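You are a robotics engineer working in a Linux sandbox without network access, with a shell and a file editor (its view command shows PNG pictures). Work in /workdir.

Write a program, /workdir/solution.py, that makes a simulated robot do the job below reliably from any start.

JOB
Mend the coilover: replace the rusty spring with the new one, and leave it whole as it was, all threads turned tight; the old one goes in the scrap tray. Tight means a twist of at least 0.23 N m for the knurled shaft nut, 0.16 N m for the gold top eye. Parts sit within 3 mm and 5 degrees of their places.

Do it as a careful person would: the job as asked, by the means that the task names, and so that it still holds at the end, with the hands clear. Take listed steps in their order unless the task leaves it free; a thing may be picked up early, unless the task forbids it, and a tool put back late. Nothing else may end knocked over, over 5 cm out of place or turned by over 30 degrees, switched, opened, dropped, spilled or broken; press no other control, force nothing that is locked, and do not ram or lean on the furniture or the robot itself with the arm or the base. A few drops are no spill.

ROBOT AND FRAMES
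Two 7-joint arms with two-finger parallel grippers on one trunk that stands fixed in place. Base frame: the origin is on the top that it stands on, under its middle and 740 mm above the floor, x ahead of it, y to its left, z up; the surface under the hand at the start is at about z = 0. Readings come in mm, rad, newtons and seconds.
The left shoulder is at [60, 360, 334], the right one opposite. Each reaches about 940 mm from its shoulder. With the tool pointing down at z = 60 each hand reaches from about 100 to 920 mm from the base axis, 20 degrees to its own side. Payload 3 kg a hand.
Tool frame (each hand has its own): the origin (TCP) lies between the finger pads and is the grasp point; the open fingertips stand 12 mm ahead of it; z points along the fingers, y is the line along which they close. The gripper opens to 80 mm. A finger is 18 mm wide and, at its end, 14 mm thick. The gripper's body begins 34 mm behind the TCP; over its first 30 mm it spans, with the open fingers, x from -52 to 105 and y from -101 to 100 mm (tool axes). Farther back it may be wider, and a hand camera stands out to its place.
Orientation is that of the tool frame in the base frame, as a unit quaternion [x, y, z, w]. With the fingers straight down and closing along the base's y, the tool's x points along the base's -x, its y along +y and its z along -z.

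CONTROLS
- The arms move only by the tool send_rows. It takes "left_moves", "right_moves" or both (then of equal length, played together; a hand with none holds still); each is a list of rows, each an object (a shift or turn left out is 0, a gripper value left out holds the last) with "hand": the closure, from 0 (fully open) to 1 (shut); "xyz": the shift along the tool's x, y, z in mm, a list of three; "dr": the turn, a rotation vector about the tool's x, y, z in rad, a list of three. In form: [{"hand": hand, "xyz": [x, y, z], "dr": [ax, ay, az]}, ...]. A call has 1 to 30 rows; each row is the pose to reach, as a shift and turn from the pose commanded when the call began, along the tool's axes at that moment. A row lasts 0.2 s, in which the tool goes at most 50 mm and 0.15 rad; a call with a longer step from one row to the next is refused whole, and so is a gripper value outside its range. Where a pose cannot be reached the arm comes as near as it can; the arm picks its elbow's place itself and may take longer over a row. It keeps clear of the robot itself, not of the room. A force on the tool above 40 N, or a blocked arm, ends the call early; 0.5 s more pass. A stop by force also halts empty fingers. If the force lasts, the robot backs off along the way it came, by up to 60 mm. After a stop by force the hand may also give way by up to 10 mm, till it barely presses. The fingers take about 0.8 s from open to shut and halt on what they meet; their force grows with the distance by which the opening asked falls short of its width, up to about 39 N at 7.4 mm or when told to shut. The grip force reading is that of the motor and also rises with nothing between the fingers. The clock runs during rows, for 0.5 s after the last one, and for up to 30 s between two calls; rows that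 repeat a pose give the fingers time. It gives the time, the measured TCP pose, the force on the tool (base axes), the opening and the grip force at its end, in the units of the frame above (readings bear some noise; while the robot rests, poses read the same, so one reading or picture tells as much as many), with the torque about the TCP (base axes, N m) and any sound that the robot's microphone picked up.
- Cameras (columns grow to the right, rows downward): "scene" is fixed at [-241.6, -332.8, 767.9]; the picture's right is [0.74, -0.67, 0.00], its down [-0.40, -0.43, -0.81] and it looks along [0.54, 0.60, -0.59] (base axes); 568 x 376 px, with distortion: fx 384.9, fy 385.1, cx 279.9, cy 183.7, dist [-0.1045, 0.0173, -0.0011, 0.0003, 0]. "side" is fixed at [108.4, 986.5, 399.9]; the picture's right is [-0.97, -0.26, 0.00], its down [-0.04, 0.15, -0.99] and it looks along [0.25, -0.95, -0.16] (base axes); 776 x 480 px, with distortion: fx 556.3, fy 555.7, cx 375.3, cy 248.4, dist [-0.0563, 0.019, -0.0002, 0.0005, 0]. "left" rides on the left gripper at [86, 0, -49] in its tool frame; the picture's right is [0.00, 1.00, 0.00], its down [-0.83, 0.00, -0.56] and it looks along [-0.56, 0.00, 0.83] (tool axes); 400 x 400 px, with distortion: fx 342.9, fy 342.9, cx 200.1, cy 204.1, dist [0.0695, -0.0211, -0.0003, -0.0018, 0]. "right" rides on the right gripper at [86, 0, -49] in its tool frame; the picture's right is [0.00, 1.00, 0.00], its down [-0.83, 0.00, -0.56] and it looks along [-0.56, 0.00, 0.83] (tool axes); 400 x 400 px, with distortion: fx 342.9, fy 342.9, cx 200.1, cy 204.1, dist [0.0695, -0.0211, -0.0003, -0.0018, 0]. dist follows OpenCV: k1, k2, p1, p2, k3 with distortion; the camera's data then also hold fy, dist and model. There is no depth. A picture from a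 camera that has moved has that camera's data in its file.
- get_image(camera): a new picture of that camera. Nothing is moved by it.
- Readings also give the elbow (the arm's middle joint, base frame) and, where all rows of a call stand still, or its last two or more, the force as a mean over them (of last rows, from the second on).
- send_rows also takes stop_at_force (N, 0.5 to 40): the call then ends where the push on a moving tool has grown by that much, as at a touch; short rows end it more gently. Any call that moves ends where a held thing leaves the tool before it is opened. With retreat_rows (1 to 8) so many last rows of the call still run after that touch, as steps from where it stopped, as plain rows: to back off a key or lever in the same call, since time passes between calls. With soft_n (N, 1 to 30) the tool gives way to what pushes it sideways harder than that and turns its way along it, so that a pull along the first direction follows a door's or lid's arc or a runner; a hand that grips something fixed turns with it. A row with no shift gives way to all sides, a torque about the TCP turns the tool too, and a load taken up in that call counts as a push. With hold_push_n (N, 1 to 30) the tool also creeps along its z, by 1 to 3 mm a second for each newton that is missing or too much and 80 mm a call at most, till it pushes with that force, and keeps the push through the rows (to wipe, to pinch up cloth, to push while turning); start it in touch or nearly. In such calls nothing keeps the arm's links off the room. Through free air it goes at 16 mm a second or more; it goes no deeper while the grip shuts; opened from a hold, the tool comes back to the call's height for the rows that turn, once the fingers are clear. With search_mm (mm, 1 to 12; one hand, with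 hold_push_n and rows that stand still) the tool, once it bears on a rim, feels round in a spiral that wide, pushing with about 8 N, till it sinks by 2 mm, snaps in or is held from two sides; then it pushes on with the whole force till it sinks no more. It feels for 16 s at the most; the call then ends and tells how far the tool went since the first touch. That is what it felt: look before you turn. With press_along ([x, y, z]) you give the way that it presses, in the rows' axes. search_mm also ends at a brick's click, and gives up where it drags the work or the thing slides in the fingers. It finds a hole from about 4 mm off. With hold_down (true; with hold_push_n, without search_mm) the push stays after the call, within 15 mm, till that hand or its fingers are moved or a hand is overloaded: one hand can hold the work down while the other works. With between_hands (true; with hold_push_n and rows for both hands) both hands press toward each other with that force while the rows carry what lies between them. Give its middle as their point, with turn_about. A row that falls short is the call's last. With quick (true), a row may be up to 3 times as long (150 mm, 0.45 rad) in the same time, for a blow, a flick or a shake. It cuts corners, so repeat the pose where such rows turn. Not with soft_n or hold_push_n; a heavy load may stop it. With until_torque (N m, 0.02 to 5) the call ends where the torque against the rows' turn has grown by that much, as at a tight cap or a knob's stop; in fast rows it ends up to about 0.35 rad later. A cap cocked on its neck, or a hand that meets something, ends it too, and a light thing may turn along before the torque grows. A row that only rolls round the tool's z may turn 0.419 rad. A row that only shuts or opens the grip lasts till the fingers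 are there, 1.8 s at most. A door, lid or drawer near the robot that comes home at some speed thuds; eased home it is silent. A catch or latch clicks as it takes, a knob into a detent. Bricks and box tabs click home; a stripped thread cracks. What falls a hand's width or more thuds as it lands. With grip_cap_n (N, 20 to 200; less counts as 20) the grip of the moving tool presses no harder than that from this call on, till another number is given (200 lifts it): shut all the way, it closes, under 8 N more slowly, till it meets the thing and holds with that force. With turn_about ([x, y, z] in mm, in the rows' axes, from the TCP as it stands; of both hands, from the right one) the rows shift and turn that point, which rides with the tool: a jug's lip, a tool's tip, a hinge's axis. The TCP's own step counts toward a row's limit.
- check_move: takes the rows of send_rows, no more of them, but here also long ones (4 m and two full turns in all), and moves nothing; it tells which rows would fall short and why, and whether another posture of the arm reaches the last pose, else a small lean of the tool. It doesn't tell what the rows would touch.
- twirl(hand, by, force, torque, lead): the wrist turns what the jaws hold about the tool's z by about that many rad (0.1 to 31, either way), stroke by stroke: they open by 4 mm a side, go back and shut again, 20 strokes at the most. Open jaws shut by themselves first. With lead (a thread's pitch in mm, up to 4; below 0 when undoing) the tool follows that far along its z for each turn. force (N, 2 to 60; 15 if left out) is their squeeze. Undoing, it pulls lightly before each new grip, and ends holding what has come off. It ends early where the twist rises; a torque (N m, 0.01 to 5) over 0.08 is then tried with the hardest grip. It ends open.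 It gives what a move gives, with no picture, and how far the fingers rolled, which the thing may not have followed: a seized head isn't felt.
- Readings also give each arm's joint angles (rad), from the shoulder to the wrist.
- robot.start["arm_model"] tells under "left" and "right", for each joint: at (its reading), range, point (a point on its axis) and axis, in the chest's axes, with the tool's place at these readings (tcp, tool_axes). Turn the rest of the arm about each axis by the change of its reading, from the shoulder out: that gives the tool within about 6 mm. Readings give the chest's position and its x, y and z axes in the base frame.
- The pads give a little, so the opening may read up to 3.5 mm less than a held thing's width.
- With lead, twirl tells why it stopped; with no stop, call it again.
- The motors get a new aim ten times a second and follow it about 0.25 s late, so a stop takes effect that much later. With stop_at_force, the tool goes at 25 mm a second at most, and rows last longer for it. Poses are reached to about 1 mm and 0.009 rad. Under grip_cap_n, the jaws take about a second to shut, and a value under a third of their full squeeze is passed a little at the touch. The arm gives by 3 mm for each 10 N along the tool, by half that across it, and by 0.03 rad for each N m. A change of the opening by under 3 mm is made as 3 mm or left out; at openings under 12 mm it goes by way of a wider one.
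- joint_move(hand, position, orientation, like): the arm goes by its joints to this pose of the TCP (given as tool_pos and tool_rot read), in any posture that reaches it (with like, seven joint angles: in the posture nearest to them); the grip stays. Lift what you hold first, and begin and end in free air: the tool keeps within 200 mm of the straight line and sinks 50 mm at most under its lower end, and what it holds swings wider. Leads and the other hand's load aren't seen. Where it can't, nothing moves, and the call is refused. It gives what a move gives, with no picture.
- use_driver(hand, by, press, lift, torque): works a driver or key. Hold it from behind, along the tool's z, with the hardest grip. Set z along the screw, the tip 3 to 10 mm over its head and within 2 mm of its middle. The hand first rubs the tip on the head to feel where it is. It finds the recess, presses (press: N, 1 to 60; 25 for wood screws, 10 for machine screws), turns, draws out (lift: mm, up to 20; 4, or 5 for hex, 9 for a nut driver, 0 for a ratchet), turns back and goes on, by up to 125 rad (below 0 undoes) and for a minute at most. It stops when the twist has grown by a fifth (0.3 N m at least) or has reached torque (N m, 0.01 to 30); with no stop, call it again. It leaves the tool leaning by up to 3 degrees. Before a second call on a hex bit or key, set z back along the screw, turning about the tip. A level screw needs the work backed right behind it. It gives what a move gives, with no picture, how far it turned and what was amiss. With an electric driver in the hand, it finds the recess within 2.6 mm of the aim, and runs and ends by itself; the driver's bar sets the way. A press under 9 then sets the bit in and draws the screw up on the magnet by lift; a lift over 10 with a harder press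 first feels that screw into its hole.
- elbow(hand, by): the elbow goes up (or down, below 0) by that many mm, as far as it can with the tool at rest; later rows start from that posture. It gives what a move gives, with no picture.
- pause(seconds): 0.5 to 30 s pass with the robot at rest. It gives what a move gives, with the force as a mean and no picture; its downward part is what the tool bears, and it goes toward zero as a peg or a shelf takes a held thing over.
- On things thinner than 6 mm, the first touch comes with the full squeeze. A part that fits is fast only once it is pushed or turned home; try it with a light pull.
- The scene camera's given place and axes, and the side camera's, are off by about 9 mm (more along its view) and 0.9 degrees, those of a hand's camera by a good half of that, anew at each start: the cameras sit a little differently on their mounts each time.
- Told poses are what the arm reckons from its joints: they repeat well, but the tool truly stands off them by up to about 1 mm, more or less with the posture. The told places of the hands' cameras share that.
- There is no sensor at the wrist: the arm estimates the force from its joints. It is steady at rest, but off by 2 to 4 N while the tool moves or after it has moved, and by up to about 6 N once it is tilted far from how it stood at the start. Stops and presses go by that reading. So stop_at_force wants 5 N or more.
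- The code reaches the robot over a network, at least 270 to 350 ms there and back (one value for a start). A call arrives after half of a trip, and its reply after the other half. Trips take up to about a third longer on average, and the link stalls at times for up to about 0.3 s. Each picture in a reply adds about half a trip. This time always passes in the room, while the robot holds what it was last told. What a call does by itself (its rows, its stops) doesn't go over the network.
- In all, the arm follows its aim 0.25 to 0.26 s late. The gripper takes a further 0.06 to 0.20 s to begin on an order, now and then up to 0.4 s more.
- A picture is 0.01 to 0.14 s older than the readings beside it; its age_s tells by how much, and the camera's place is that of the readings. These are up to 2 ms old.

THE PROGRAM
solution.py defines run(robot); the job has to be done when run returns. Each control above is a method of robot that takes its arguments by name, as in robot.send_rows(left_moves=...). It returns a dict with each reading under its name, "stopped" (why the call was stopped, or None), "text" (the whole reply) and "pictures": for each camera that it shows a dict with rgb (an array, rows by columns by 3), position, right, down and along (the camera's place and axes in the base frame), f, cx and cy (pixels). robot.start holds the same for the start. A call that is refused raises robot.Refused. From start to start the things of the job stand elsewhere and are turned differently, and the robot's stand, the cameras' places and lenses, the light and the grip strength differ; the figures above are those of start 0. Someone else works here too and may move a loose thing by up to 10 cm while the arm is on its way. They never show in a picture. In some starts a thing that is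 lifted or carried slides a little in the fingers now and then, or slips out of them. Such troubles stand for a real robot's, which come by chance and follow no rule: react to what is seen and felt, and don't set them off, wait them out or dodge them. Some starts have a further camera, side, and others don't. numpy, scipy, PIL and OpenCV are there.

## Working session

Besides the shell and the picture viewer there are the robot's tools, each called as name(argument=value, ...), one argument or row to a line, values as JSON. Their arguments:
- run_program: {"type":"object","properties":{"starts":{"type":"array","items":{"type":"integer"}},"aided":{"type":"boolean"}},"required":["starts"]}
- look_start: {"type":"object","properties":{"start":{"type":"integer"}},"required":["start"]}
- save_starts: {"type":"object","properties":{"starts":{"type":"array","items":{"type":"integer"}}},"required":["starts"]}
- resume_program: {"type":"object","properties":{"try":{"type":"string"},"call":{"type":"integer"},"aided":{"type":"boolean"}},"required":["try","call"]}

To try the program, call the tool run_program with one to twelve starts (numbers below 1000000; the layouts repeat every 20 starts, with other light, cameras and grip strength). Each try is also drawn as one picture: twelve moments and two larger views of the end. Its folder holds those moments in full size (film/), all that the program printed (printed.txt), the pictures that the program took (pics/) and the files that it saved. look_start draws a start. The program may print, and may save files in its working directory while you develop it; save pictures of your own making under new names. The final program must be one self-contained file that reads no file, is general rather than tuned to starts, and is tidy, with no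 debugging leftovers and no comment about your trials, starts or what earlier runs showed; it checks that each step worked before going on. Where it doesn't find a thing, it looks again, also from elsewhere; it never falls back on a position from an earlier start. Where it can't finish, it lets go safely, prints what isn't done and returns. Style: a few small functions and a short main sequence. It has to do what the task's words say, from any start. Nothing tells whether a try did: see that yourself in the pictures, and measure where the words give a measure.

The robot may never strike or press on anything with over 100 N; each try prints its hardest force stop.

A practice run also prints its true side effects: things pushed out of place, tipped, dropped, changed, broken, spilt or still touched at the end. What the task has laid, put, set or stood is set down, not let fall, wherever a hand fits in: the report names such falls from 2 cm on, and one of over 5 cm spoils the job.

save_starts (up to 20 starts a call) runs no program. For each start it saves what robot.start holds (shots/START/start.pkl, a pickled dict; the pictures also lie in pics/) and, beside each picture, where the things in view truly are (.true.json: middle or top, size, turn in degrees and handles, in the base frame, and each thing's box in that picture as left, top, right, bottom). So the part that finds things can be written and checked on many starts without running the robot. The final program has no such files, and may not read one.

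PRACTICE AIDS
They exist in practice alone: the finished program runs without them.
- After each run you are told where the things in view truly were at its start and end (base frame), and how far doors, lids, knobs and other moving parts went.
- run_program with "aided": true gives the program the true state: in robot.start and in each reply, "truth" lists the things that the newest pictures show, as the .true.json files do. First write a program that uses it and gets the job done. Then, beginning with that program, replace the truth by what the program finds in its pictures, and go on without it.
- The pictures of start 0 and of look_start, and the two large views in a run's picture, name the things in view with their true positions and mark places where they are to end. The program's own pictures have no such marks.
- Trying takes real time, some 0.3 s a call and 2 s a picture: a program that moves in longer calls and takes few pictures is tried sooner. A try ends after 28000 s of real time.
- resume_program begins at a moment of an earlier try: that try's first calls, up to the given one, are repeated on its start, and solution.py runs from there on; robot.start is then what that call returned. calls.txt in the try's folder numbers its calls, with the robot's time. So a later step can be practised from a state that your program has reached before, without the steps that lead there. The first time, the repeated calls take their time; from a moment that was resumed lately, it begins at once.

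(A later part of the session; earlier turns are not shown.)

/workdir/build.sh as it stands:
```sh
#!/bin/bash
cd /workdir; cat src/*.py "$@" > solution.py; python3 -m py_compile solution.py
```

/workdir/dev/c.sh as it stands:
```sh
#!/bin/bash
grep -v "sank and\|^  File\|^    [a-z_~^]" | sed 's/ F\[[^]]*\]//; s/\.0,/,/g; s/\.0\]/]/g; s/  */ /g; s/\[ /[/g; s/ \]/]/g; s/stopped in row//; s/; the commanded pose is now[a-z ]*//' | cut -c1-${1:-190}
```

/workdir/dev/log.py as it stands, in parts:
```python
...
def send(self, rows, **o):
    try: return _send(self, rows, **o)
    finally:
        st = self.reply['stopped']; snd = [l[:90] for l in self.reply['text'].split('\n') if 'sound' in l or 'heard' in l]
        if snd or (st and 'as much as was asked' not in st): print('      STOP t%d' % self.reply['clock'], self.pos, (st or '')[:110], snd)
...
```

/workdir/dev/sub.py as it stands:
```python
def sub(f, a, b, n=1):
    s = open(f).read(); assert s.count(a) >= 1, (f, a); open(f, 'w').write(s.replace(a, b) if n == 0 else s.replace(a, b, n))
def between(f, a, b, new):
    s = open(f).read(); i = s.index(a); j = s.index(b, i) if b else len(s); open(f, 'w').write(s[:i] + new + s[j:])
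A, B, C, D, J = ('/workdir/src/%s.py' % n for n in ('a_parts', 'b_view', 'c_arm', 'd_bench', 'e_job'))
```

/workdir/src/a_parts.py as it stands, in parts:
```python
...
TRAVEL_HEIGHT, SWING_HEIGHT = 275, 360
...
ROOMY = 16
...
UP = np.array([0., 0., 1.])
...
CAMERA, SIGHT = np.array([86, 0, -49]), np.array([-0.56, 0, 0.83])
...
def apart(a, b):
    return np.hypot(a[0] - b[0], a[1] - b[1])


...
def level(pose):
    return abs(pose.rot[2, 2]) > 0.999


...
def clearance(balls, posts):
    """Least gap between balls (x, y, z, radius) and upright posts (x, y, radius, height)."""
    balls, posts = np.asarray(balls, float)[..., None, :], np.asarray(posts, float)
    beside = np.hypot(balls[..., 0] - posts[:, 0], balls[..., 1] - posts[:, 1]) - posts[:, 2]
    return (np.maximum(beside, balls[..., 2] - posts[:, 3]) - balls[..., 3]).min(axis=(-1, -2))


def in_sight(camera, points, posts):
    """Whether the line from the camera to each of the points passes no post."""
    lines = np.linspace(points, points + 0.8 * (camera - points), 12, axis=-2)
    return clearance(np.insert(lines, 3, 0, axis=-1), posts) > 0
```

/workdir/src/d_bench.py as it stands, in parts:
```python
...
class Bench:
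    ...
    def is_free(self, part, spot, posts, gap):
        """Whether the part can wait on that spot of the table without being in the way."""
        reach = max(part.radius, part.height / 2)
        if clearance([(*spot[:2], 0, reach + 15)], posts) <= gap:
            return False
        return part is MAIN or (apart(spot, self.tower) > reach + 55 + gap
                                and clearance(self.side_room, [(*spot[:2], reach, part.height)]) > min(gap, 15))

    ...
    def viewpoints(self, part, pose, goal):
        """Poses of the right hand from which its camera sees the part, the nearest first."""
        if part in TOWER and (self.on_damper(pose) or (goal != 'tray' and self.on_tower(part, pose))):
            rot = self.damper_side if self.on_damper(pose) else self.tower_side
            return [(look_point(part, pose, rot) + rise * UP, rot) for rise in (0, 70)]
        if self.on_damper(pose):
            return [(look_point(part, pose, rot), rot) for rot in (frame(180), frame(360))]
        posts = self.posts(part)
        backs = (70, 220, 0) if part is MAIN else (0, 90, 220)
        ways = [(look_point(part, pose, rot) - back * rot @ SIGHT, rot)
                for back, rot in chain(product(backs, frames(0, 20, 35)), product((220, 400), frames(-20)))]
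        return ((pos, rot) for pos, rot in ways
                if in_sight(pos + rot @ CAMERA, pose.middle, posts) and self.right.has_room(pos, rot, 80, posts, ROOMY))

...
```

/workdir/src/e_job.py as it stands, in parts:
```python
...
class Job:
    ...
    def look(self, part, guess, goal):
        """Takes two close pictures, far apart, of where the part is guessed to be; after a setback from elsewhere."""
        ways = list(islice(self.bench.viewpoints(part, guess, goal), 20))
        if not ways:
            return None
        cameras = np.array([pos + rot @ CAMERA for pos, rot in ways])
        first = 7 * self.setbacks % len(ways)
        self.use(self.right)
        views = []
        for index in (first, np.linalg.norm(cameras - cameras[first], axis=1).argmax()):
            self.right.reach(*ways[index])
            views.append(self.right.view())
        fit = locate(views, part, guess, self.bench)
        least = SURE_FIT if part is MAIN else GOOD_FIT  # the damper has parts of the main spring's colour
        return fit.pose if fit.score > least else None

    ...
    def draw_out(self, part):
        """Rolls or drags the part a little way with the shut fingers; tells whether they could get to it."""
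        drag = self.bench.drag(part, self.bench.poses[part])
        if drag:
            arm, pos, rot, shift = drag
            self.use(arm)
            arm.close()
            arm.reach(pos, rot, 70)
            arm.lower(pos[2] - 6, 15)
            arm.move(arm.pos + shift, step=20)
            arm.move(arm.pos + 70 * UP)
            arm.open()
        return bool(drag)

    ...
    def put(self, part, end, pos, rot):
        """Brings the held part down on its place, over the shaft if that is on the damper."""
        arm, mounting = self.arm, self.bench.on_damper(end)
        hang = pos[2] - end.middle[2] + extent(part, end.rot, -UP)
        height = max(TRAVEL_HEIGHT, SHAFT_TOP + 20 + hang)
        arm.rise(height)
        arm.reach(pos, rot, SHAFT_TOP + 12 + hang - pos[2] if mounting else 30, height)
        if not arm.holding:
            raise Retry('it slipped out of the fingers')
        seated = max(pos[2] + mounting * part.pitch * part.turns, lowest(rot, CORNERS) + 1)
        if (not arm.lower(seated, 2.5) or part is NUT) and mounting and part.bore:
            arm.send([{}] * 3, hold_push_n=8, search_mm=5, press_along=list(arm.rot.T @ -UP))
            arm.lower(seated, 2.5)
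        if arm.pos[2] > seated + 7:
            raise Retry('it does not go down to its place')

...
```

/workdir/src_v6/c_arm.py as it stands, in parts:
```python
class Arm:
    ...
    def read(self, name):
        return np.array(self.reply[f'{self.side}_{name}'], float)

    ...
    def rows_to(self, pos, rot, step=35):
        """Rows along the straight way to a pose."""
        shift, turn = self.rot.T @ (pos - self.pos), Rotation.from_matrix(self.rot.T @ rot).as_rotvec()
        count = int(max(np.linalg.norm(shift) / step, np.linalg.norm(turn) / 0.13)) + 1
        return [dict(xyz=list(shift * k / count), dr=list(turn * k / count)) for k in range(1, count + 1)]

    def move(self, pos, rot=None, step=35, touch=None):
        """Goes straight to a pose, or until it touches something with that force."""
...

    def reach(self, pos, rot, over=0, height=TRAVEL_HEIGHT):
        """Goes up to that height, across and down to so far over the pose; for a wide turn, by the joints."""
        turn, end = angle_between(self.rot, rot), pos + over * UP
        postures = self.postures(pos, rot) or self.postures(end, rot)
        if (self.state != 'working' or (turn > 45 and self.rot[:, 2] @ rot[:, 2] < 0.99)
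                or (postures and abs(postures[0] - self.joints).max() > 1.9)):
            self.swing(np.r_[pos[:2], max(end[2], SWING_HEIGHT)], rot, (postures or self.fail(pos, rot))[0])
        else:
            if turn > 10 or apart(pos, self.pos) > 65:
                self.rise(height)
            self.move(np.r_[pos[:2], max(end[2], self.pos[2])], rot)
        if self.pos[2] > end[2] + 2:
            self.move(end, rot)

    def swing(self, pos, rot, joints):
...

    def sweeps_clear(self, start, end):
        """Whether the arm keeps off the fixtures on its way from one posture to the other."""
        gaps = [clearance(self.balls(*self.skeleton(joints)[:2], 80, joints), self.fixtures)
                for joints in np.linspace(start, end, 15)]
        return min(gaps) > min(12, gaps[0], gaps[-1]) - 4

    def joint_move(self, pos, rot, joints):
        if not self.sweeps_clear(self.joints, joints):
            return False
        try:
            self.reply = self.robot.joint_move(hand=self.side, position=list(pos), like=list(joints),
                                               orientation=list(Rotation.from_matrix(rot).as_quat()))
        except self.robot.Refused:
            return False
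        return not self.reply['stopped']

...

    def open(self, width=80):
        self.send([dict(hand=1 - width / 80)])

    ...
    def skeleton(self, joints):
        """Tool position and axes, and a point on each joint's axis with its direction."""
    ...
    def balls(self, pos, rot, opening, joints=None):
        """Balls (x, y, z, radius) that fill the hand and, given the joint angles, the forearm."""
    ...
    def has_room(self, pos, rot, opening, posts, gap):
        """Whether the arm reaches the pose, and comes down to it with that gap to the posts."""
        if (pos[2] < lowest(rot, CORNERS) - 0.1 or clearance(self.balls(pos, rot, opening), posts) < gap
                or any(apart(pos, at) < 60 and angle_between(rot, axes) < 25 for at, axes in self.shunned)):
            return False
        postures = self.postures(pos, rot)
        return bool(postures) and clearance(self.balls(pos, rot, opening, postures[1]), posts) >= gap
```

```bash
cd /workdir && cp -r src src_v7b && python3 - <<'EOF'
exec(open('dev/sub.py').read())
# 1. gentle descent to look poses after a setback
sub(C, "def reach(self, pos, rot, over=0, height=TRAVEL_HEIGHT):", "def reach(self, pos, rot, over=0, height=TRAVEL_HEIGHT, touch=None):")
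sub(C, "            self.move(end, rot)\n", "            self.move(end, rot, touch=touch)\n")
sub(J, "            self.right.reach(*ways[index])\n", "            self.right.reach(*ways[index], touch=15 if self.setbacks else None)  # a fallen part may be in the way\n")
# 2. drag with a push
sub(C, """    def open(self, width=80):""", """    def press(self, rows, **options):
        \"\"\"Plays the rows while pushing lightly straight down.\"\"\"
        self.send(rows, hold_push_n=8, press_along=list(self.rot.T @ -UP), **options)

    def open(self, width=80):""")
sub(J, "            arm.send([{}] * 3, hold_push_n=8, search_mm=5, press_along=list(arm.rot.T @ -UP))\n", "            arm.press([{}] * 3, search_mm=5)\n")
sub(J, "            arm.move(arm.pos + shift, step=20)\n", "            arm.press([{}] * 5 + arm.rows_to(arm.pos + shift, arm.rot, 8))\n")
# 3. joint moves that the robot would bend
between(C, "    def sweeps_clear(", "    def joint_move(", '''    def sweeps_clear(self, start, end):
        """Whether the tool stays up, and the arm off the fixtures, on the way from one posture to the other."""
        way = [(*self.skeleton(joints)[:2], 80, joints) for joints in np.linspace(start, end, 15)]
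        gaps, heights = [clearance(self.balls(*step), self.fixtures) for step in way], [pos[2] for pos, *_ in way]
        return min(gaps) > min(12, gaps[0], gaps[-1]) - 4 and min(heights) > min(heights[0], heights[-1]) - 40

''')
# 4. viewpoints in front of the robot only
sub(D, """        return ((pos, rot) for pos, rot in ways
                if in_sight(pos + rot @ CAMERA, pose.middle, posts) and self.right.has_room(pos, rot, 80, posts, ROOMY))""",
"""        return ((pos, rot) for pos, rot in ways if pos[0] > 40 and in_sight(pos + rot @ CAMERA, pose.middle, posts)
                and self.right.has_room(pos, rot, 80, posts, ROOMY))""")
# 5. room round a fallen part
sub(D, """        if clearance([(*spot[:2], 0, reach + 15)], posts) <= gap:
            return False
""", """        fallen = [pose.middle for other, pose in self.poses.items() if other is not part and not level(pose)]
        if clearance([(*spot[:2], 0, reach + 15)], posts) <= gap or any(apart(spot, at) < 140 for at in fallen):
            return False
""")
EOF
./build.sh dev/log.py dev/fling.py; awk 'length>120' src/*.py; cd dev; OMP_NUM_THREADS=1 timeout 550 python3 t_plan.py 0 20 | tail -22 | cut -c1-200
```

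```text
0 [318. 170.] 90 tower [480  60] 120 |  |  r255/0>210/0 |  r315/0>255/0 | carries 18 13s
1 [268.  70.] 90 tower [ 440 -160] 105 |  |  r180/20>195/20 |  r180/20>255/20 | carries 18 13s
2 [368. -30.] 90 tower [ 520 -200] 120 |  |  r270/0>210/0 |  r270/0>270/0 | carries 18 15s
3 [268. 170.] 90 tower [ 420 -160] 90 |  |  r270/0>300/0 |  l210/50>45/50 r150/0>270/0 | carries 19 16s
4 [368.  70.] 90 tower [220 100] 90 |  |  r270/0>240/0 |  r270/0>270/0 | carries 18 1s
5 [368. 120.] 90 tower [220 120] 90 |  |  r270/0>180/0 |  r270/0>270/0 | carries 18 2s
6 [318. 170.] 90 tower [180 160] 90 |  |  r270/0>225/0 |  r15/20>270/20 | carries 18 3s
7 [368. 220.] 90 tower [220 220] 90 |  |  r285/0>300/0 |  r90/20>210/20 | carries 18 5s
8 [318. 120.] 90 tower [ 460 -260] 90 |  |  r270/0>210/0 |  r270/20>270/20 | carries 18 13s
9 [318.  70.] 90 tower [480 -20] 90 |  |  r270/20>255/20 |  r195/0>270/0 | carries 18 6s
10 [268. 120.] 90 tower [420  40] 90 |  |  r180/35>195/35 |  r285/0>270/0 | carries 18 8s
11 [368. 120.] 90 tower [220 120] 90 |  |  r270/0>300/0 |  r180/20>270/20 | carries 18 2s
12 [318.  20.] 90 tower [480 -80] 90 |  |  r270/20>150/20 |  r270/0>270/0 | carries 18 7s
13 [368.  20.] 90 tower [ 540 -120] 120 |  |  r270/0>210/0 |  r270/20>15/20 | carries 18 11s
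14 [268.  20.] 105 tower [ 560 -360] 90 |  |  r270/0>315/0 |  r270/0>270/0 | carries 18 29s
15 [318.  70.] 90 tower [ 560 -140] 105 |  |  r270/0>300/0 |  r285/0>270/0 | carries 18 10s
16 [218.  70.] 105 tower [400 -20] 120 |  |  r0/20>240/20 |  l30/50>30/50 r165/0>255/0 | carries 19 19s
17 [368.  70.] 90 tower [220 100] 90 |  |  r270/0>225/0 |  r270/20>270/20 | carries 18 1s
18 [368.  70.] 90 tower [220 100] 90 |  |  r270/0>315/0 |  r285/35>270/35 | carries 18 1s
19 [268.  70.] 90 tower [420 -20] 90 |  |  r270/35>225/35 |  r210/20>270/20 | carries 18 3s
```

run_program(
  starts=[340,341,345,348,354,334,361,362,363,366,372,378],
  aided=true,
)

```text
start 340: the program ran to its end; ended at 3080 s after 1244 calls; force stops 0; side effects: co spring was dropped, not set down; picture: runs/049_start340/film.png
truly, at the start (base frame, mm): new spring middle [198.0, 177.0, 13.0], turned 117.0 degrees; red spring coupler middle [318.0, 170.0, 80.0], turned -90.0 degrees; yellow main spring middle [318.0, 170.0, 124.0], turned -90.0 degrees; white spring seat middle [318.0, 170.0, 166.0], turned -90.0 degrees; bronze thrust washer middle [318.0, 170.0, 176.0], turned -90.0 degrees; black top perch middle [318.0, 170.0, 186.0], turned -90.0 degrees; knurled shaft nut middle [318.0, 170.0, 197.0], turned -90.0 degrees; gold top eye middle [318.0, 170.0, 223.0], turned -90.0 degrees; rusty spring middle [318.0, 170.0, 63.0], turned -90.0 degrees; scrap top [322.0, -40.0, 4.0], turned -92.0 degrees
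truly, at the end (base frame, mm): new spring middle [169.0, 165.0, 13.0], turned 100.0 degrees; red spring coupler middle [318.0, 170.0, 80.0], turned -87.0 degrees; yellow main spring middle [318.0, 171.0, 124.0], turned -151.0 degrees; white spring seat middle [440.0, -320.0, 6.0], turned -75.0 degrees; bronze thrust washer middle [480.0, -138.0, 4.0], turned -90.0 degrees; black top perch middle [521.0, -260.0, 6.0], turned -76.0 degrees; knurled shaft nut middle [201.0, -38.0, 5.0], turned -135.0 degrees; gold top eye middle [420.0, -219.0, 20.0], turned -90.0 degrees; rusty spring middle [318.0, 170.0, 63.0], turned -90.0 degrees; scrap top [315.0, -39.0, 4.0], turned -93.0 degrees; scrap tray middle [315.0, -39.0, 14.0], turned -93.0 degrees; leaflet middle [604.0, 228.0, 133.0], turned -93.0 degrees
cpu 236 slips 0 BAD 10 FAIL 0 all 8 recovered

start 341: the program ran to its end; ended at 2620 s after 1057 calls; force stops 0; side effects: co spring was dropped, not set down; picture: runs/049_start341/film.png
truly, at the start (base frame, mm): new spring middle [133.0, 41.0, 13.0], turned -10.0 degrees; red spring coupler middle [268.0, 70.0, 80.0], turned -90.0 degrees; yellow main spring middle [268.0, 70.0, 124.0], turned -90.0 degrees; white spring seat middle [268.0, 70.0, 166.0], turned -90.0 degrees; black top perch middle [268.0, 70.0, 186.0], turned -90.0 degrees; knurled shaft nut middle [268.0, 70.0, 197.0], turned -90.0 degrees; gold top eye middle [268.0, 70.0, 223.0], turned -90.0 degrees; rusty spring middle [268.0, 70.0, 63.0], turned -90.0 degrees; scrap top [289.0, -202.0, 4.0], turned -112.0 degrees; leaflet middle [510.0, 125.0, 133.0], turned -80.0 degrees
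truly, at the end (base frame, mm): 
cpu 190 slips 0 BAD 7 FAIL 1 all 7 recovered

start 345: the program ran to its end; ended at 2752 s after 1270 calls; force stops 0; side effects: none; picture: runs/049_start345/film.png
truly, at the start (base frame, mm): new spring middle [329.0, 255.0, 13.0], turned -34.0 degrees; red spring coupler middle [368.0, 120.0, 80.0], turned -90.0 degrees; yellow main spring middle [368.0, 120.0, 124.0], turned -90.0 degrees; white spring seat middle [368.0, 120.0, 166.0], turned -90.0 degrees; bronze thrust washer middle [368.0, 120.0, 176.0], turned -90.0 degrees; black top perch middle [368.0, 120.0, 186.0], turned -90.0 degrees; knurled shaft nut middle [368.0, 120.0, 197.0], turned -90.0 degrees; gold top eye middle [368.0, 120.0, 223.0], turned -90.0 degrees; rusty spring middle [368.0, 120.0, 63.0], turned -90.0 degrees; leaflet middle [546.0, 400.0, 133.0], turned -90.0 degrees
truly, at the end (base frame, mm): new spring middle [329.0, 255.0, 13.0], turned -34.0 degrees; red spring coupler middle [367.0, 120.0, 80.0], turned -85.0 degrees; yellow main spring middle [672.0, 259.0, 26.0], turned 38.0 degrees; white spring seat middle [549.0, -310.0, 6.0], turned 129.0 degrees; bronze thrust washer middle [500.0, 1.0, 4.0], turned -105.0 degrees; black top perch middle [301.0, -37.0, 6.0], turned -90.0 degrees; knurled shaft nut middle [282.0, 41.0, 5.0], turned -164.0 degrees; gold top eye middle [240.0, 220.0, 20.0], turned -105.0 degrees; rusty spring middle [368.0, 120.0, 63.0], turned -90.0 degrees; scrap top [438.0, -118.0, 4.0], turned -54.0 degrees
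cpu 253 slips 0 BAD 95 FAIL 0 recovered 2 then the yellow main spring did not get to the tower

start 348: the program ran to its end; ended at 1904 s after 757 calls; force stops 0; side effects: none; picture: runs/049_start348/film.png
truly, at the start (base frame, mm): new spring middle [284.0, 224.0, 13.0], turned 17.0 degrees; red spring coupler middle [318.0, 120.0, 80.0], turned -90.0 degrees; yellow main spring middle [318.0, 120.0, 124.0], turned -90.0 degrees; white spring seat middle [318.0, 120.0, 166.0], turned -90.0 degrees; bronze thrust washer middle [318.0, 120.0, 176.0], turned -90.0 degrees; black top perch middle [318.0, 120.0, 186.0], turned -90.0 degrees; knurled shaft nut middle [318.0, 120.0, 197.0], turned -90.0 degrees; gold top eye middle [318.0, 120.0, 223.0], turned -90.0 degrees; rusty spring middle [318.0, 120.0, 63.0], turned -90.0 degrees; scrap top [514.0, -128.0, 4.0], turned -92.0 degrees; leaflet middle [507.0, 319.0, 133.0], turned -98.0 degrees; scrap tray middle [514.0, -128.0, 14.0], turned -92.0 degrees
truly, at the end (base frame, mm): new spring middle [311.0, 261.0, 13.0], turned 24.0 degrees; red spring coupler middle [318.0, 120.0, 80.0], turned -136.0 degrees; yellow main spring middle [231.0, 266.0, 26.0], turned 7.0 degrees; white spring seat middle [300.0, -80.0, 6.0], turned 105.0 degrees; bronze thrust washer middle [192.0, 243.0, 4.0], turned -40.0 degrees; black top perch middle [380.0, -19.0, 6.0], turned -60.0 degrees; knurled shaft nut middle [239.0, 1.0, 5.0], turned -135.0 degrees; gold top eye middle [87.0, 129.0, 20.0], turned 98.0 degrees; rusty spring middle [319.0, 120.0, 63.0], turned -93.0 degrees; scrap top [514.0, -123.0, 4.0], turned -92.0 degrees; leaflet middle [538.0, 321.0, 133.0], turned -89.0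 degrees; scrap tray middle [514.0, -123.0, 14.0], turned -92.0 degrees
cpu 136 slips 0 BAD 19 FAIL 0 recovered 2 then the yellow main spring cannot be found

start 354: the program ran to its end; ended at 1712 s after 676 calls; force stops 0; side effects: none; picture: runs/049_start354/film.png
truly, at the start (base frame, mm): new spring middle [195.0, 152.0, 13.0], turned 146.0 degrees; red spring coupler middle [268.0, 20.0, 80.0], turned -90.0 degrees; yellow main spring middle [268.0, 20.0, 124.0], turned -90.0 degrees; white spring seat middle [268.0, 20.0, 166.0], turned -90.0 degrees; bronze thrust washer middle [268.0, 20.0, 176.0], turned -90.0 degrees; black top perch middle [268.0, 20.0, 186.0], turned -90.0 degrees; knurled shaft nut middle [268.0, 20.0, 197.0], turned -90.0 degrees; gold top eye middle [268.0, 20.0, 223.0], turned -90.0 degrees; rusty spring middle [268.0, 20.0, 63.0], turned -90.0 degrees; scrap top [443.0, -282.0, 4.0], turned -106.0 degrees; leaflet middle [492.0, 84.0, 133.0], turned -78.0 degrees
truly, at the end (base frame, mm): new spring middle [195.0, 152.0, 13.0], turned 146.0 degrees; red spring coupler middle [268.0, 21.0, 80.0], turned -90.0 degrees; yellow main spring middle [360.0, -123.0, 26.0], turned 114.0 degrees; white spring seat middle [341.0, -203.0, 6.0], turned -92.0 degrees; bronze thrust washer middle [161.0, -40.0, 4.0], turned -150.0 degrees; black top perch middle [300.0, 299.0, 6.0], turned -60.0 degrees; knurled shaft nut middle [220.0, 239.0, 5.0], turned -60.0 degrees; gold top eye middle [394.0, -167.0, 9.0], turned -173.0 degrees; rusty spring middle [268.0, 20.0, 63.0], turned -90.0 degrees; scrap top [443.0, -282.0, 4.0], turned -106.0 degrees; scrap tray middle [443.0, -282.0, 14.0], turned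 -106.0 degrees; leaflet middle [495.0, 85.0, 133.0], turned -77.0 degrees
cpu 137 slips 0 BAD 11 FAIL 0 recovered 2 then the yellow main spring cannot be found

start 334: the program ran to its end; ended at 2673 s after 992 calls; force stops 2, the hardest at 40 N; side effects: none; picture: runs/049_start334/film.png
truly, at the start (base frame, mm): new spring middle [195.0, 152.0, 13.0], turned 146.0 degrees; red spring coupler middle [268.0, 20.0, 80.0], turned -90.0 degrees; yellow main spring middle [268.0, 20.0, 124.0], turned -90.0 degrees; white spring seat middle [268.0, 20.0, 166.0], turned -90.0 degrees; bronze thrust washer middle [268.0, 20.0, 176.0], turned -90.0 degrees; black top perch middle [268.0, 20.0, 186.0], turned -90.0 degrees; knurled shaft nut middle [268.0, 20.0, 197.0], turned -90.0 degrees; gold top eye middle [268.0, 20.0, 223.0], turned -90.0 degrees; rusty spring middle [268.0, 20.0, 63.0], turned -90.0 degrees; scrap top [443.0, -282.0, 4.0], turned -106.0 degrees; leaflet middle [492.0, 84.0, 133.0], turned -78.0 degrees
truly, at the end (base frame, mm): new spring middle [195.0, 152.0, 13.0], turned 146.0 degrees; red spring coupler middle [268.0, 20.0, 80.0], turned -90.0 degrees; yellow main spring middle [220.0, -181.0, 26.0], turned -45.0 degrees; white spring seat middle [341.0, -179.0, 6.0], turned -90.0 degrees; bronze thrust washer middle [161.0, -41.0, 4.0], turned -150.0 degrees; black top perch middle [280.0, 260.0, 6.0], turned -46.0 degrees; knurled shaft nut middle [199.0, 242.0, 5.0], turned -60.0 degrees; gold top eye middle [361.0, -120.0, 20.0], turned -165.0 degrees; rusty spring middle [268.0, 20.0, 63.0], turned -90.0 degrees; scrap top [443.0, -282.0, 4.0], turned -106.0 degrees; scrap tray middle [443.0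, -282.0, 14.0], turned -106.0 degrees; leaflet middle [497.0, 85.0, 133.0], turned -78.0 degrees
cpu 177 slips 0 BAD 3 FAIL 0 recovered 0 then the yellow main spring did not get to the tower

start 361: the program ran to its end; ended at 2689 s after 1129 calls; force stops 0; side effects: co spring was dropped, not set down; picture: runs/049_start361/film.png
truly, at the start (base frame, mm): new spring middle [133.0, 41.0, 13.0], turned -10.0 degrees; red spring coupler middle [268.0, 70.0, 80.0], turned -90.0 degrees; yellow main spring middle [268.0, 70.0, 124.0], turned -90.0 degrees; white spring seat middle [268.0, 70.0, 166.0], turned -90.0 degrees; black top perch middle [268.0, 70.0, 186.0], turned -90.0 degrees; knurled shaft nut middle [268.0, 70.0, 197.0], turned -90.0 degrees; gold top eye middle [268.0, 70.0, 223.0], turned -90.0 degrees; rusty spring middle [268.0, 70.0, 63.0], turned -90.0 degrees; scrap top [289.0, -202.0, 4.0], turned -112.0 degrees; leaflet middle [510.0, 125.0, 133.0], turned -80.0 degrees
truly, at the end (base frame, mm): new spring middle [133.0, 41.0, 13.0], turned -10.0 degrees; red spring coupler middle [267.0, 70.0, 80.0], turned -97.0 degrees; yellow main spring middle [439.0, -159.0, 40.0], turned -48.0 degrees; white spring seat middle [479.0, -261.0, 6.0], turned -135.0 degrees; bronze thrust washer middle [540.0, -180.0, 4.0], turned -90.0 degrees; black top perch middle [201.0, 241.0, 6.0], turned -61.0 degrees; knurled shaft nut middle [401.0, -259.0, 5.0], turned -59.0 degrees; gold top eye middle [380.0, -80.0, 20.0], turned -150.0 degrees; rusty spring middle [268.0, 70.0, 63.0], turned -87.0 degrees; scrap top [238.0, -245.0, 4.0], turned -98.0 degrees; scrap tray middle [238.0, -245.0, 14.0], turned -98.0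 degrees; leaflet middle [541.0, 158.0, 133.0], turned -71.0 degrees
cpu 183 slips 0 BAD 11 FAIL 0 all 11 recovered

start 362: the program ran to its end; ended at 2745 s after 1138 calls; force stops 0; side effects: co spring was dropped, not set down; picture: runs/049_start362/film.png
truly, at the start (base frame, mm): new spring middle [406.0, 276.0, 13.0], turned 46.0 degrees; red spring coupler middle [368.0, -30.0, 80.0], turned -90.0 degrees; yellow main spring middle [368.0, -30.0, 124.0], turned -90.0 degrees; white spring seat middle [368.0, -30.0, 166.0], turned -90.0 degrees; bronze thrust washer middle [368.0, -30.0, 176.0], turned -90.0 degrees; black top perch middle [368.0, -30.0, 186.0], turned -90.0 degrees; knurled shaft nut middle [368.0, -30.0, 197.0], turned -90.0 degrees; gold top eye middle [368.0, -30.0, 223.0], turned -90.0 degrees; rusty spring middle [368.0, -30.0, 63.0], turned -90.0 degrees; scrap top [388.0, -234.0, 4.0], turned -95.0 degrees; leaflet middle [624.0, 108.0, 133.0], turned -85.0 degrees; scrap tray middle [388.0, -234.0, 14.0], turned -95.0 degrees
truly, at the end (base frame, mm): new spring middle [399.0, 310.0, 13.0], turned 34.0 degrees; red spring coupler middle [368.0, -30.0, 80.0], turned -86.0 degrees; yellow main spring middle [369.0, -31.0, 124.0], turned -60.0 degrees; white spring seat middle [165.0, 183.0, 6.0], turned -8.0 degrees; bronze thrust washer middle [221.0, 99.0, 4.0], turned -119.0 degrees; black top perch middle [372.0, 157.0, 6.0], turned -85.0 degrees; knurled shaft nut middle [300.0, 99.0, 5.0], turned 75.0 degrees; gold top eye middle [260.0, -22.0, 20.0], turned -165.0 degrees; rusty spring middle [368.0, -30.0, 63.0], turned -90.0 degrees; scrap top [376.0, -235.0, 4.0], turned -94.0 degrees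; scrap tray middle [376.0, -235.0, 14.0], turned -94.0 degrees; leaflet middle [659.0, 126.0, 133.0], turned -78.0 degrees
cpu 181 slips 3 BAD 9 FAIL 2 all 10 recovered

start 363: the program ran to its end; ended at 2635 s after 1087 calls; force stops 0; side effects: co spring was dropped, not set down; picture: runs/049_start363/film.png
truly, at the start (base frame, mm): new spring middle [220.0, 307.0, 13.0], turned 61.0 degrees; red spring coupler middle [268.0, 170.0, 80.0], turned -90.0 degrees; yellow main spring middle [268.0, 170.0, 124.0], turned -90.0 degrees; white spring seat middle [268.0, 170.0, 166.0], turned -90.0 degrees; bronze thrust washer middle [268.0, 170.0, 176.0], turned -90.0 degrees; black top perch middle [268.0, 170.0, 186.0], turned -90.0 degrees; knurled shaft nut middle [268.0, 170.0, 197.0], turned -90.0 degrees; gold top eye middle [268.0, 170.0, 223.0], turned -90.0 degrees; rusty spring middle [268.0, 170.0, 63.0], turned -90.0 degrees; scrap top [457.0, -21.0, 4.0], turned -118.0 degrees; leaflet middle [546.0, 388.0, 133.0], turned -95.0 degrees
truly, at the end (base frame, mm): new spring middle [201.0, 375.0, 13.0], turned 70.0 degrees; red spring coupler middle [268.0, 170.0, 80.0], turned -101.0 degrees; yellow main spring middle [401.0, -136.0, 40.0], turned -105.0 degrees; white spring seat middle [559.0, -100.0, 6.0], turned -69.0 degrees; bronze thrust washer middle [301.0, -60.0, 4.0], turned -64.0 degrees; black top perch middle [345.0, -31.0, 6.0], turned -130.0 degrees; knurled shaft nut middle [180.0, -38.0, 5.0], turned -120.0 degrees; gold top eye middle [260.0, 20.0, 20.0], turned -105.0 degrees; rusty spring middle [268.0, 170.0, 63.0], turned -91.0 degrees; scrap top [463.0, -10.0, 4.0], turned -115.0 degrees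; scrap tray middle [463.0, -10.0, 14.0], turned -115.0 degrees
cpu 207 slips 0 BAD 11 FAIL 2 all 5 recovered

start 366: the program ran to its end; ended at 1091 s after 480 calls; force stops 0; side effects: none; picture: runs/049_start366/film.png
truly, at the start (base frame, mm): new spring middle [293.0, 332.0, 13.0], turned -109.0 degrees; red spring coupler middle [318.0, 170.0, 80.0], turned -90.0 degrees; yellow main spring middle [318.0, 170.0, 124.0], turned -90.0 degrees; white spring seat middle [318.0, 170.0, 166.0], turned -90.0 degrees; bronze thrust washer middle [318.0, 170.0, 176.0], turned -90.0 degrees; black top perch middle [318.0, 170.0, 186.0], turned -90.0 degrees; knurled shaft nut middle [318.0, 170.0, 197.0], turned -90.0 degrees; gold top eye middle [318.0, 170.0, 223.0], turned -90.0 degrees; rusty spring middle [318.0, 170.0, 63.0], turned -90.0 degrees; scrap top [271.0, -96.0, 4.0], turned -82.0 degrees
truly, at the end (base frame, mm): new spring middle [293.0, 332.0, 13.0], turned -109.0 degrees; red spring coupler middle [318.0, 170.0, 80.0], turned -90.0 degrees; yellow main spring middle [238.0, 566.0, 26.0], turned -140.0 degrees; white spring seat middle [500.0, -119.0, 6.0], turned -120.0 degrees; bronze thrust washer middle [540.0, -39.0, 4.0], turned -120.0 degrees; black top perch middle [400.0, -119.0, 6.0], turned -150.0 degrees; knurled shaft nut middle [460.0, -39.0, 5.0], turned -60.0 degrees; gold top eye middle [380.0, 20.0, 20.0], turned -30.0 degrees; rusty spring middle [318.0, 170.0, 63.0], turned -90.0 degrees; scrap top [271.0, -96.0, 4.0], turned -82.0 degrees; leaflet middle [570.0, 284.0, 133.0], turned -95.0 degrees; scrap tray middle [271.0, -96.0, 14.0], turned -82.0 degrees
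cpu 68 slips 0 BAD 13 FAIL 0 recovered 0 then the yellow main spring cannot be found

start 372: the program ran to its end; ended at 2915 s after 1205 calls; force stops 1, the hardest at 40 N; side effects: co spring was dropped, not set down; picture: runs/049_start372/film.png
truly, at the start (base frame, mm): new spring middle [246.0, 149.0, 13.0], turned 56.0 degrees; red spring coupler middle [318.0, 20.0, 80.0], turned -90.0 degrees; yellow main spring middle [318.0, 20.0, 124.0], turned -90.0 degrees; white spring seat middle [318.0, 20.0, 166.0], turned -90.0 degrees; bronze thrust washer middle [318.0, 20.0, 176.0], turned -90.0 degrees; black top perch middle [318.0, 20.0, 186.0], turned -90.0 degrees; knurled shaft nut middle [318.0, 20.0, 197.0], turned -90.0 degrees; gold top eye middle [318.0, 20.0, 223.0], turned -90.0 degrees; rusty spring middle [318.0, 20.0, 63.0], turned -90.0 degrees; scrap top [283.0, -164.0, 4.0], turned -90.0 degrees; leaflet middle [546.0, 268.0, 133.0], turned -92.0 degrees
truly, at the end (base frame, mm): new spring middle [246.0, 149.0, 13.0], turned 56.0 degrees; red spring coupler middle [319.0, 20.0, 80.0], turned -91.0 degrees; yellow main spring middle [700.0, 22.0, 26.0], turned 41.0 degrees; white spring seat middle [382.0, 280.0, 6.0], turned 165.0 degrees; bronze thrust washer middle [180.0, 201.0, 4.0], turned -30.0 degrees; black top perch middle [420.0, -179.0, 6.0], turned -135.0 degrees; knurled shaft nut middle [180.0, -41.0, 5.0], turned -45.0 degrees; gold top eye middle [300.0, 240.0, 20.0], turned -90.0 degrees; rusty spring middle [318.0, 20.0, 63.0], turned -90.0 degrees; scrap tray middle [283.0, -164.0, 14.0], turned -90.0 degrees; leaflet middle [550.0, 269.0, 133.0], turned -91.0 degrees
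cpu 184 slips 0 BAD 19 FAIL 1 recovered 8 then the yellow main spring cannot be found

start 378: the program ran to its end; ended at 2932 s after 1116 calls; force stops 0; side effects: co spring was dropped, not set down; co perch was dropped, not set down; picture: runs/049_start378/film.png
truly, at the start (base frame, mm): new spring middle [410.0, 192.0, 13.0], turned 36.0 degrees; red spring coupler middle [368.0, 70.0, 80.0], turned -90.0 degrees; yellow main spring middle [368.0, 70.0, 124.0], turned -90.0 degrees; white spring seat middle [368.0, 70.0, 166.0], turned -90.0 degrees; bronze thrust washer middle [368.0, 70.0, 176.0], turned -90.0 degrees; black top perch middle [368.0, 70.0, 186.0], turned -90.0 degrees; knurled shaft nut middle [368.0, 70.0, 197.0], turned -90.0 degrees; gold top eye middle [368.0, 70.0, 223.0], turned -90.0 degrees; rusty spring middle [368.0, 70.0, 63.0], turned -90.0 degrees; scrap top [485.0, -212.0, 4.0], turned -107.0 degrees
truly, at the end (base frame, mm): 
cpu 178 slips 4 BAD 0 FAIL 1 all 5 recovered
```

```bash
cd /workdir && for s in 348 354 334 366; do echo "=== $s"; tac runs/049_start$s/log.txt | sed '/INJECT/q' | tac | dev/c.sh 150 | head -24; done
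```

```text
=== 348
 INJECT [317.4 112.7 297.7] [-22.3 5.8 0.] [([231, 266, 26], 7, 90)]
yellow main spring: it slipped out of the fingers
look main t1277 r90/72 0.14 [297.5 139.7 120.9] tilt 73 err [66.5 -126.3 94.9] tt 90 BAD
 furnish [array([-1.1, -1.8]), array([2.9, -2.6])]
look main t1327 r270/0 0.65 [230.5 265.7 25.7] tilt 89 err [-0.5 -0.3 -0.3] tt 90 
 plan main tower () None
look eye t1357 r330/0 0.47 [251.9 215.3 51.7] tilt 19 err [164.9 86.3 31.7] tt 0 dh 51 BAD
look eye t1384 r270/0 0.56 [232.3 240.1 64.8] tilt 81 err [145.3 111.1 44.8] tt 0 dh -87 BAD
look eye t1405 r255/0 0.51 [231.5 233.9 71.4] tilt 0 err [144.5 104.9 51.4] tt 0 dh 81 BAD
 plan eye table () r0/0 > [460 20 0] 270/0
 pick RAISED the fingers did not get it squarely t1426 r0/0 [231.2 234.1 79.] w0.0 [([87, 129, 20], 98, 0)] dev 11 31
yellow main spring: the fingers did not get it squarely
look main t1447 r0/0 0.61 [230.9 266. 25.7] tilt 89 err [-0.1 0. -0.3] tt 90 
 plan main tower () None
look eye t1475 r255/0 0.68 [223.8 258.5 64.8] tilt 81 err [136.8 129.5 44.8] tt 0 dh 89 BAD
look eye t1491 r30/0 0.55 [236. 256.5 64.8] tilt 81 err [149. 127.5 44.8] tt 0 dh 86 BAD
 plan eye table () r185/50 > [360 -140 0] 270/-31
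 pick RAISED the fingers did not get it squarely t1517 r185/50 [243.5 257.4 66.5] w0.0 [([87, 129, 20], 98, 0)] dev 0 3
yellow main spring: the fingers did not get it squarely
 furnish [array([-1.4, -1.6]), array([4., -3.])]
look main t1561 r30/0 0.22 [214.7 252.8 33.7] tilt 90 err [-16.3 -13.2 7.7] tt 90 BAD
look main t1590 r30/0 0.29 [293.6 138.9 101.] tilt 71 err [62.6 -127.1 75.] tt 90 BAD
look main t1619 r345/0 0.52 [229.2 265.5 25.7] tilt 89 err [-1.8 -0.5 -0.3] tt 90 
look main t1659 r45/0 0.29 [286.2 76.1 35.7] tilt 85 err [55.2 -189.9 9.7] tt 90 BAD
=== 354
 INJECT [270. 14. 299.1] [20.8 2.4 0.] [([360, -124, 26], 114, 90)]
yellow main spring: it slipped out of the fingers
look main t1300 r105/72 0.12 [237. 39.7 33.7] tilt 90 err [-123. 162.7 7.7] tt 90 BAD
 furnish [array([0.7, 1.1]), array([5.5, -1.2])]
look main t1353 r60/0 0.54 [360.6 -124.2 25.7] tilt 90 err [0.6 -1.2 -0.3] tt 90 
look main t1386 r270/0 0.34 [426.2 -93.1 25.7] tilt 90 err [66.2 29.9 -0.3] tt 90 BAD
look main t1410 r135/0 0.55 [358.9 -120.9 25.7] tilt 90 err [-1.1 2.1 -0.3] tt 90 
look main t1456 r315/0 0.63 [360.4 -124.7 25.7] tilt 90 err [0.4 -1.7 -0.3] tt 90 
look main t1481 r300/0 0.62 [361. -124.6 25.7] tilt 90 err [1. -1.6 -0.3] tt 90 
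look main t1512 r285/0 0.70 [360.6 -124. 25.7] tilt 90 err [0.6 -1. -0.3] tt 90 
look main t1555 r315/0 0.63 [360.2 -124.7 25.7] tilt 90 err [0.2 -1.7 -0.3] tt 90 
look main t1589 r330/0 0.65 [360.2 -123.9 25.7] tilt 90 err [0.2 -0.9 -0.3] tt 90 
look main t1610 r285/0 0.28 [235.8 -28.5 30.] tilt 93 err [-124.2 94.5 4.] tt 90 BAD
look main t1647 r315/0 0.63 [360.8 -125.2 25.7] tilt 90 err [0.8 -2.2 -0.3] tt 90 
look main t1672 r15/0 0.25 [236. -32. 39.7] tilt 90 err [-124. 91. 13.7] tt 90 BAD
look main t1706 r345/0 0.60 [360.5 -123.9 25.7] tilt 90 err [0.5 -0.9 -0.3] tt 90 
recovered 2 then the yellow main spring cannot be found
=== 334
 INJECT [268.7 15.1 298.6] [5.9 23.4 0.] [([330, 82, 26], 14, 90)]
yellow main spring: it slipped out of the fingers
look main t703 r105/72 0.48 [293.9 27.3 109.7] tilt 38 err [-36.1 -54.7 83.7] tt 90 BAD
look main t725 r30/0 0.59 [327. 81.9 25.7] tilt 90 err [-3. -0.1 -0.3] tt 90 
look main t757 r75/0 0.56 [328.3 82.8 25.7] tilt 90 err [-1.7 0.8 -0.3] tt 90 
 plan main tower () None
look main t790 r75/0 0.56 [328.4 82.9 25.7] tilt 90 err [-1.6 0.9 -0.3] tt 90 
 plan main table ([-7],) l104/0 > [220 -180 0] 45/0
 pick t844 l104/0 [320.5 112.4 30.1] w51.8 [([330, 81, 26], 16, 90)] dev 2 2
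 put t854 l45/0 [240.6 -158.7 30.] w51.8 [([218, -182, 26], -43, 90)] dev 10 24
look main t879 r210/20 0.62 [225.5 -186.9 34.3] tilt 100 err [0.5 2.1 8.3] tt 90 BAD
 plan main tower () r227/35 > [180 -140 0] 270/35
 STOP t897 [205.9 -206.2 41.5]  15 (right hand): the force on the tool passed its limit at 40 N (the readings are from after th []
 STOP t898 [206.5 -205.6 40.7]  2 (right hand): the force on the tool passed its limit at 40 N (the readings are from after the []
 pick RAISED something is in the way of the fingers t898 r228/34 [206.5 -205.6 40.7] w73.0 [([225, -189, 26], -41, 90)] dev 1 2
yellow main spring: something is in the way of the fingers
look main t915 r90/0 0.51 [226. -185.7 34.3] tilt 100 err [2. 3.3 8.3] tt 90 BAD
 plan main tower () l52/0 > [220 -180 0] 45/0
 pick t946 l51/0 [208.1 -209.2 32.8] w51.0 [([225, -189, 26], -40, 90)] dev 3 9
 put t954 l45/0 [198.6 -201.4 32.5] w51.0 [([217, -184, 26], -46, 90)] dev 3 8
look main t974 r330/0 0.55 [216.4 -185.1 25.7] tilt 90 err [-1.6 -1.1 -0.3] tt 90 
 plan main tower () r225/60 > [180 -200 0] 255/60
 pick RAISED something is in the way of the fingers t996 r225/60 [195.7 -206.8 71.7] w73.0 [([218, -183, 26], -47, 90)] dev 1 3
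yellow main spring: something is in the way of the fingers
=== 366
 INJECT [317. 165.4 298.1] [13.7 27.9 0.] [([238, 566, 26], -140, 90)]
yellow main spring: it slipped out of the fingers
look main t676 r90/72 0.12 [339.6 205.8 33.7] tilt 90 err [101.6 -360.2 7.7] tt 90 BAD
 furnish [array([3.2, 1.8]), array([6.5, 0.6])]
look main t734 r30/0 0.27 [280.3 118.5 30.1] tilt 91 err [42.3 -447.5 4.1] tt 90 BAD
look main t766 r345/0 0.16 [356.4 110.5 25.7] tilt 90 err [118.4 -455.5 -0.3] tt 90 BAD
look main t798 r45/0 0.39 [289.2 122.8 33.7] tilt 90 err [51.2 -443.2 7.7] tt 90 BAD
look main t842 r225/0 0.24 [281.1 122. 33.7] tilt 90 err [43.1 -444. 7.7] tt 90 BAD
look main t870 r345/0 0.29 [324.9 138.7 106.9] tilt 68 err [86.9 -427.3 80.9] tt 90 BAD
look main t895 r225/0 0.24 [280.3 129.6 29.9] tilt 83 err [42.3 -436.4 3.9] tt 90 BAD
look main t940 r30/0 0.23 [303.8 199.9 105.6] tilt 93 err [65.8 -366.1 79.6] tt 90 BAD
look main t965 r240/0 0.30 [282. 121.3 36.9] tilt 78 err [44. -444.7 10.9] tt 90 BAD
look main t991 r30/0 0.04 [356.1 43.6 25.7] tilt 90 err [118.1 -522.4 -0.3] tt 90 BAD
look main t1038 r45/0 0.19 [352.5 122.1 31.7] tilt 88 err [114.5 -443.9 5.7] tt 90 BAD
look main t1059 r240/0 0.34 [282.2 115.9 36.3] tilt 81 err [44.2 -450.1 10.3] tt 90 BAD
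look main t1086 r30/0 0.07 [342.2 19.3 25.7] tilt 90 err [104.2 -546.7 -0.3] tt 90 BAD
recovered 0 then the yellow main spring cannot be found
```

```bash
cd /workdir && grep -n "perch\|STOP" runs/049_start378/log.txt | dev/c.sh 170 | head -40; grep -h "drawn True\|  drag" runs/049_*/log.txt | grep -v None | dev/c.sh 140 | head -30
```

```text
18:look perch t493 r0/0 0.72 [369.1 69.6 186.] tilt 0 err [1.1 -0.4 0.] tt 0 
19: plan perch table () r270/0 > [440 -60 0] 315/0
22:look perch t538 r105/0 0.62 [441.7 -59.6 6.] tilt 0 err [0.7 -0.6 0.] tt 0 
140: STOP t1899 [221. 96. 197.2]  4 (right hand): the held thing left the tool[]
172:look perch t2326 r30/-1 0.61 [441.9 -59.6 6.] tilt 0 err None None 
173: plan perch table () r90/20 > [340 -180 0] 285/20
175: STOP t2358 [442.3 -60.1 206.3]  6 (right hand): the held thing left the tool[]
180:look perch t2438 r195/0 0.65 [425.8 -61.9 6.] tilt 0 err None None 
181:look perch t2480 r195/0 0.64 [425.9 -61.8 6.] tilt 0 err None None 
182: plan perch table () r90/20 > [340 -180 0] 285/20
 drag main ('r45/60', array([583.3, -27.3, 65.2]), array([-0., -50., 0.]))
 drawn True t2648 r45/60 [583. -79.1 128.5] w80.0 [([590, -38, 26], -88, 90)]
 drag main ('r45/50', array([586. , -39.7, 66.]), array([25. , -43.3, 0.]))
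 drawn True t2729 r45/50 [611.6 -82.6 133.] w79.8 [([614, -78, 26], -88, 90)]
 drag main ('r225/50', array([55.6, 67.7, 66.]), array([35.4, 35.4, 0.]))
 drawn True t1703 r225/50 [91. 102.7 127.1] w80.0 [([63, 73, 26], -139, 90)]
 drag main ('r225/50', array([64.4, 76.4, 66.]), array([35.4, 35.4, 0.]))
 drawn True t1762 r225/50 [100.5 111.4 126.2] w80.0 [([73, 83, 26], 42, 90)]
 drag main ('r210/35', array([72.3, 85. , 66.4]), array([25. , 43.3, 0.]))
 drawn True t1813 r210/35 [96.6 127.3 124.6] w80.0 [([73, 90, 26], 43, 90)]
 drag main ('r210/35', array([71.4, 91.4, 66.4]), array([25. , 43.3, 0.]))
 drawn True t1877 r210/35 [95.8 133. 132.4] w80.0 [([79, 110, 26], 45, 90)]
 drag main ('r180/35', array([78.1, 112.2, 66.4]), array([12.9, 48.3, 0.]))
 drawn True t1949 r180/35 [91. 160. 133.4] w80.0 [([82, 147, 26], 53, 90)]
 drag main ('r210/50', array([224. , -293.9, 66.]), array([12.9, -48.3, 0.]))
 drawn True t2335 r210/50 [237. -341.4 126.4] w79.9 [([258, -344, 27], -11, 87)]
 drag main ('r105/35', array([384.4, -15.4, 66.4]), array([50., 0., 0.]))
 drawn True t1031 r105/35 [383.7 -15.1 132.3] w80.0 [([384, -19, 26], -179, 90)]
 drag main ('r135/60', array([71.7, 217.7, 65.2]), array([-0., -50., 0.]))
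 drawn True t1078 r135/60 [72.1 167.1 131.2] w79.6 []
 drag main ('r135/60', array([66.2, 210.3, 65.2]), array([-0., -50., 0.]))
 drawn True t1130 r135/60 [67. 159.8 131.6] w80.0 []
 drag main ('r150/60', array([65.4, 195.5, 65.2]), array([-0., -50., 0.]))
 drawn True t1193 r150/60 [66. 144.7 132.3] w79.6 []
 drag main ('r150/50', array([59.8, 188.2, 66.]), array([12.9, -48.3, 0.]))
 drawn True t1258 r150/50 [72.8 139.3 133.6] w80.0 []
 drag main ('r165/50', array([67.6, 171.2, 66.]), array([35.4, -35.4, 0.]))
 drawn True t1325 r165/50 [103.9 136.9 133.2] w80.0 []
 drag main ('r180/0', array([527.1, 13.8, 63.4]), array([-43.3, -25. , 0.]))
 drawn True t2613 r180/0 [484.6 -11.7 129.8] w80.0 []
```

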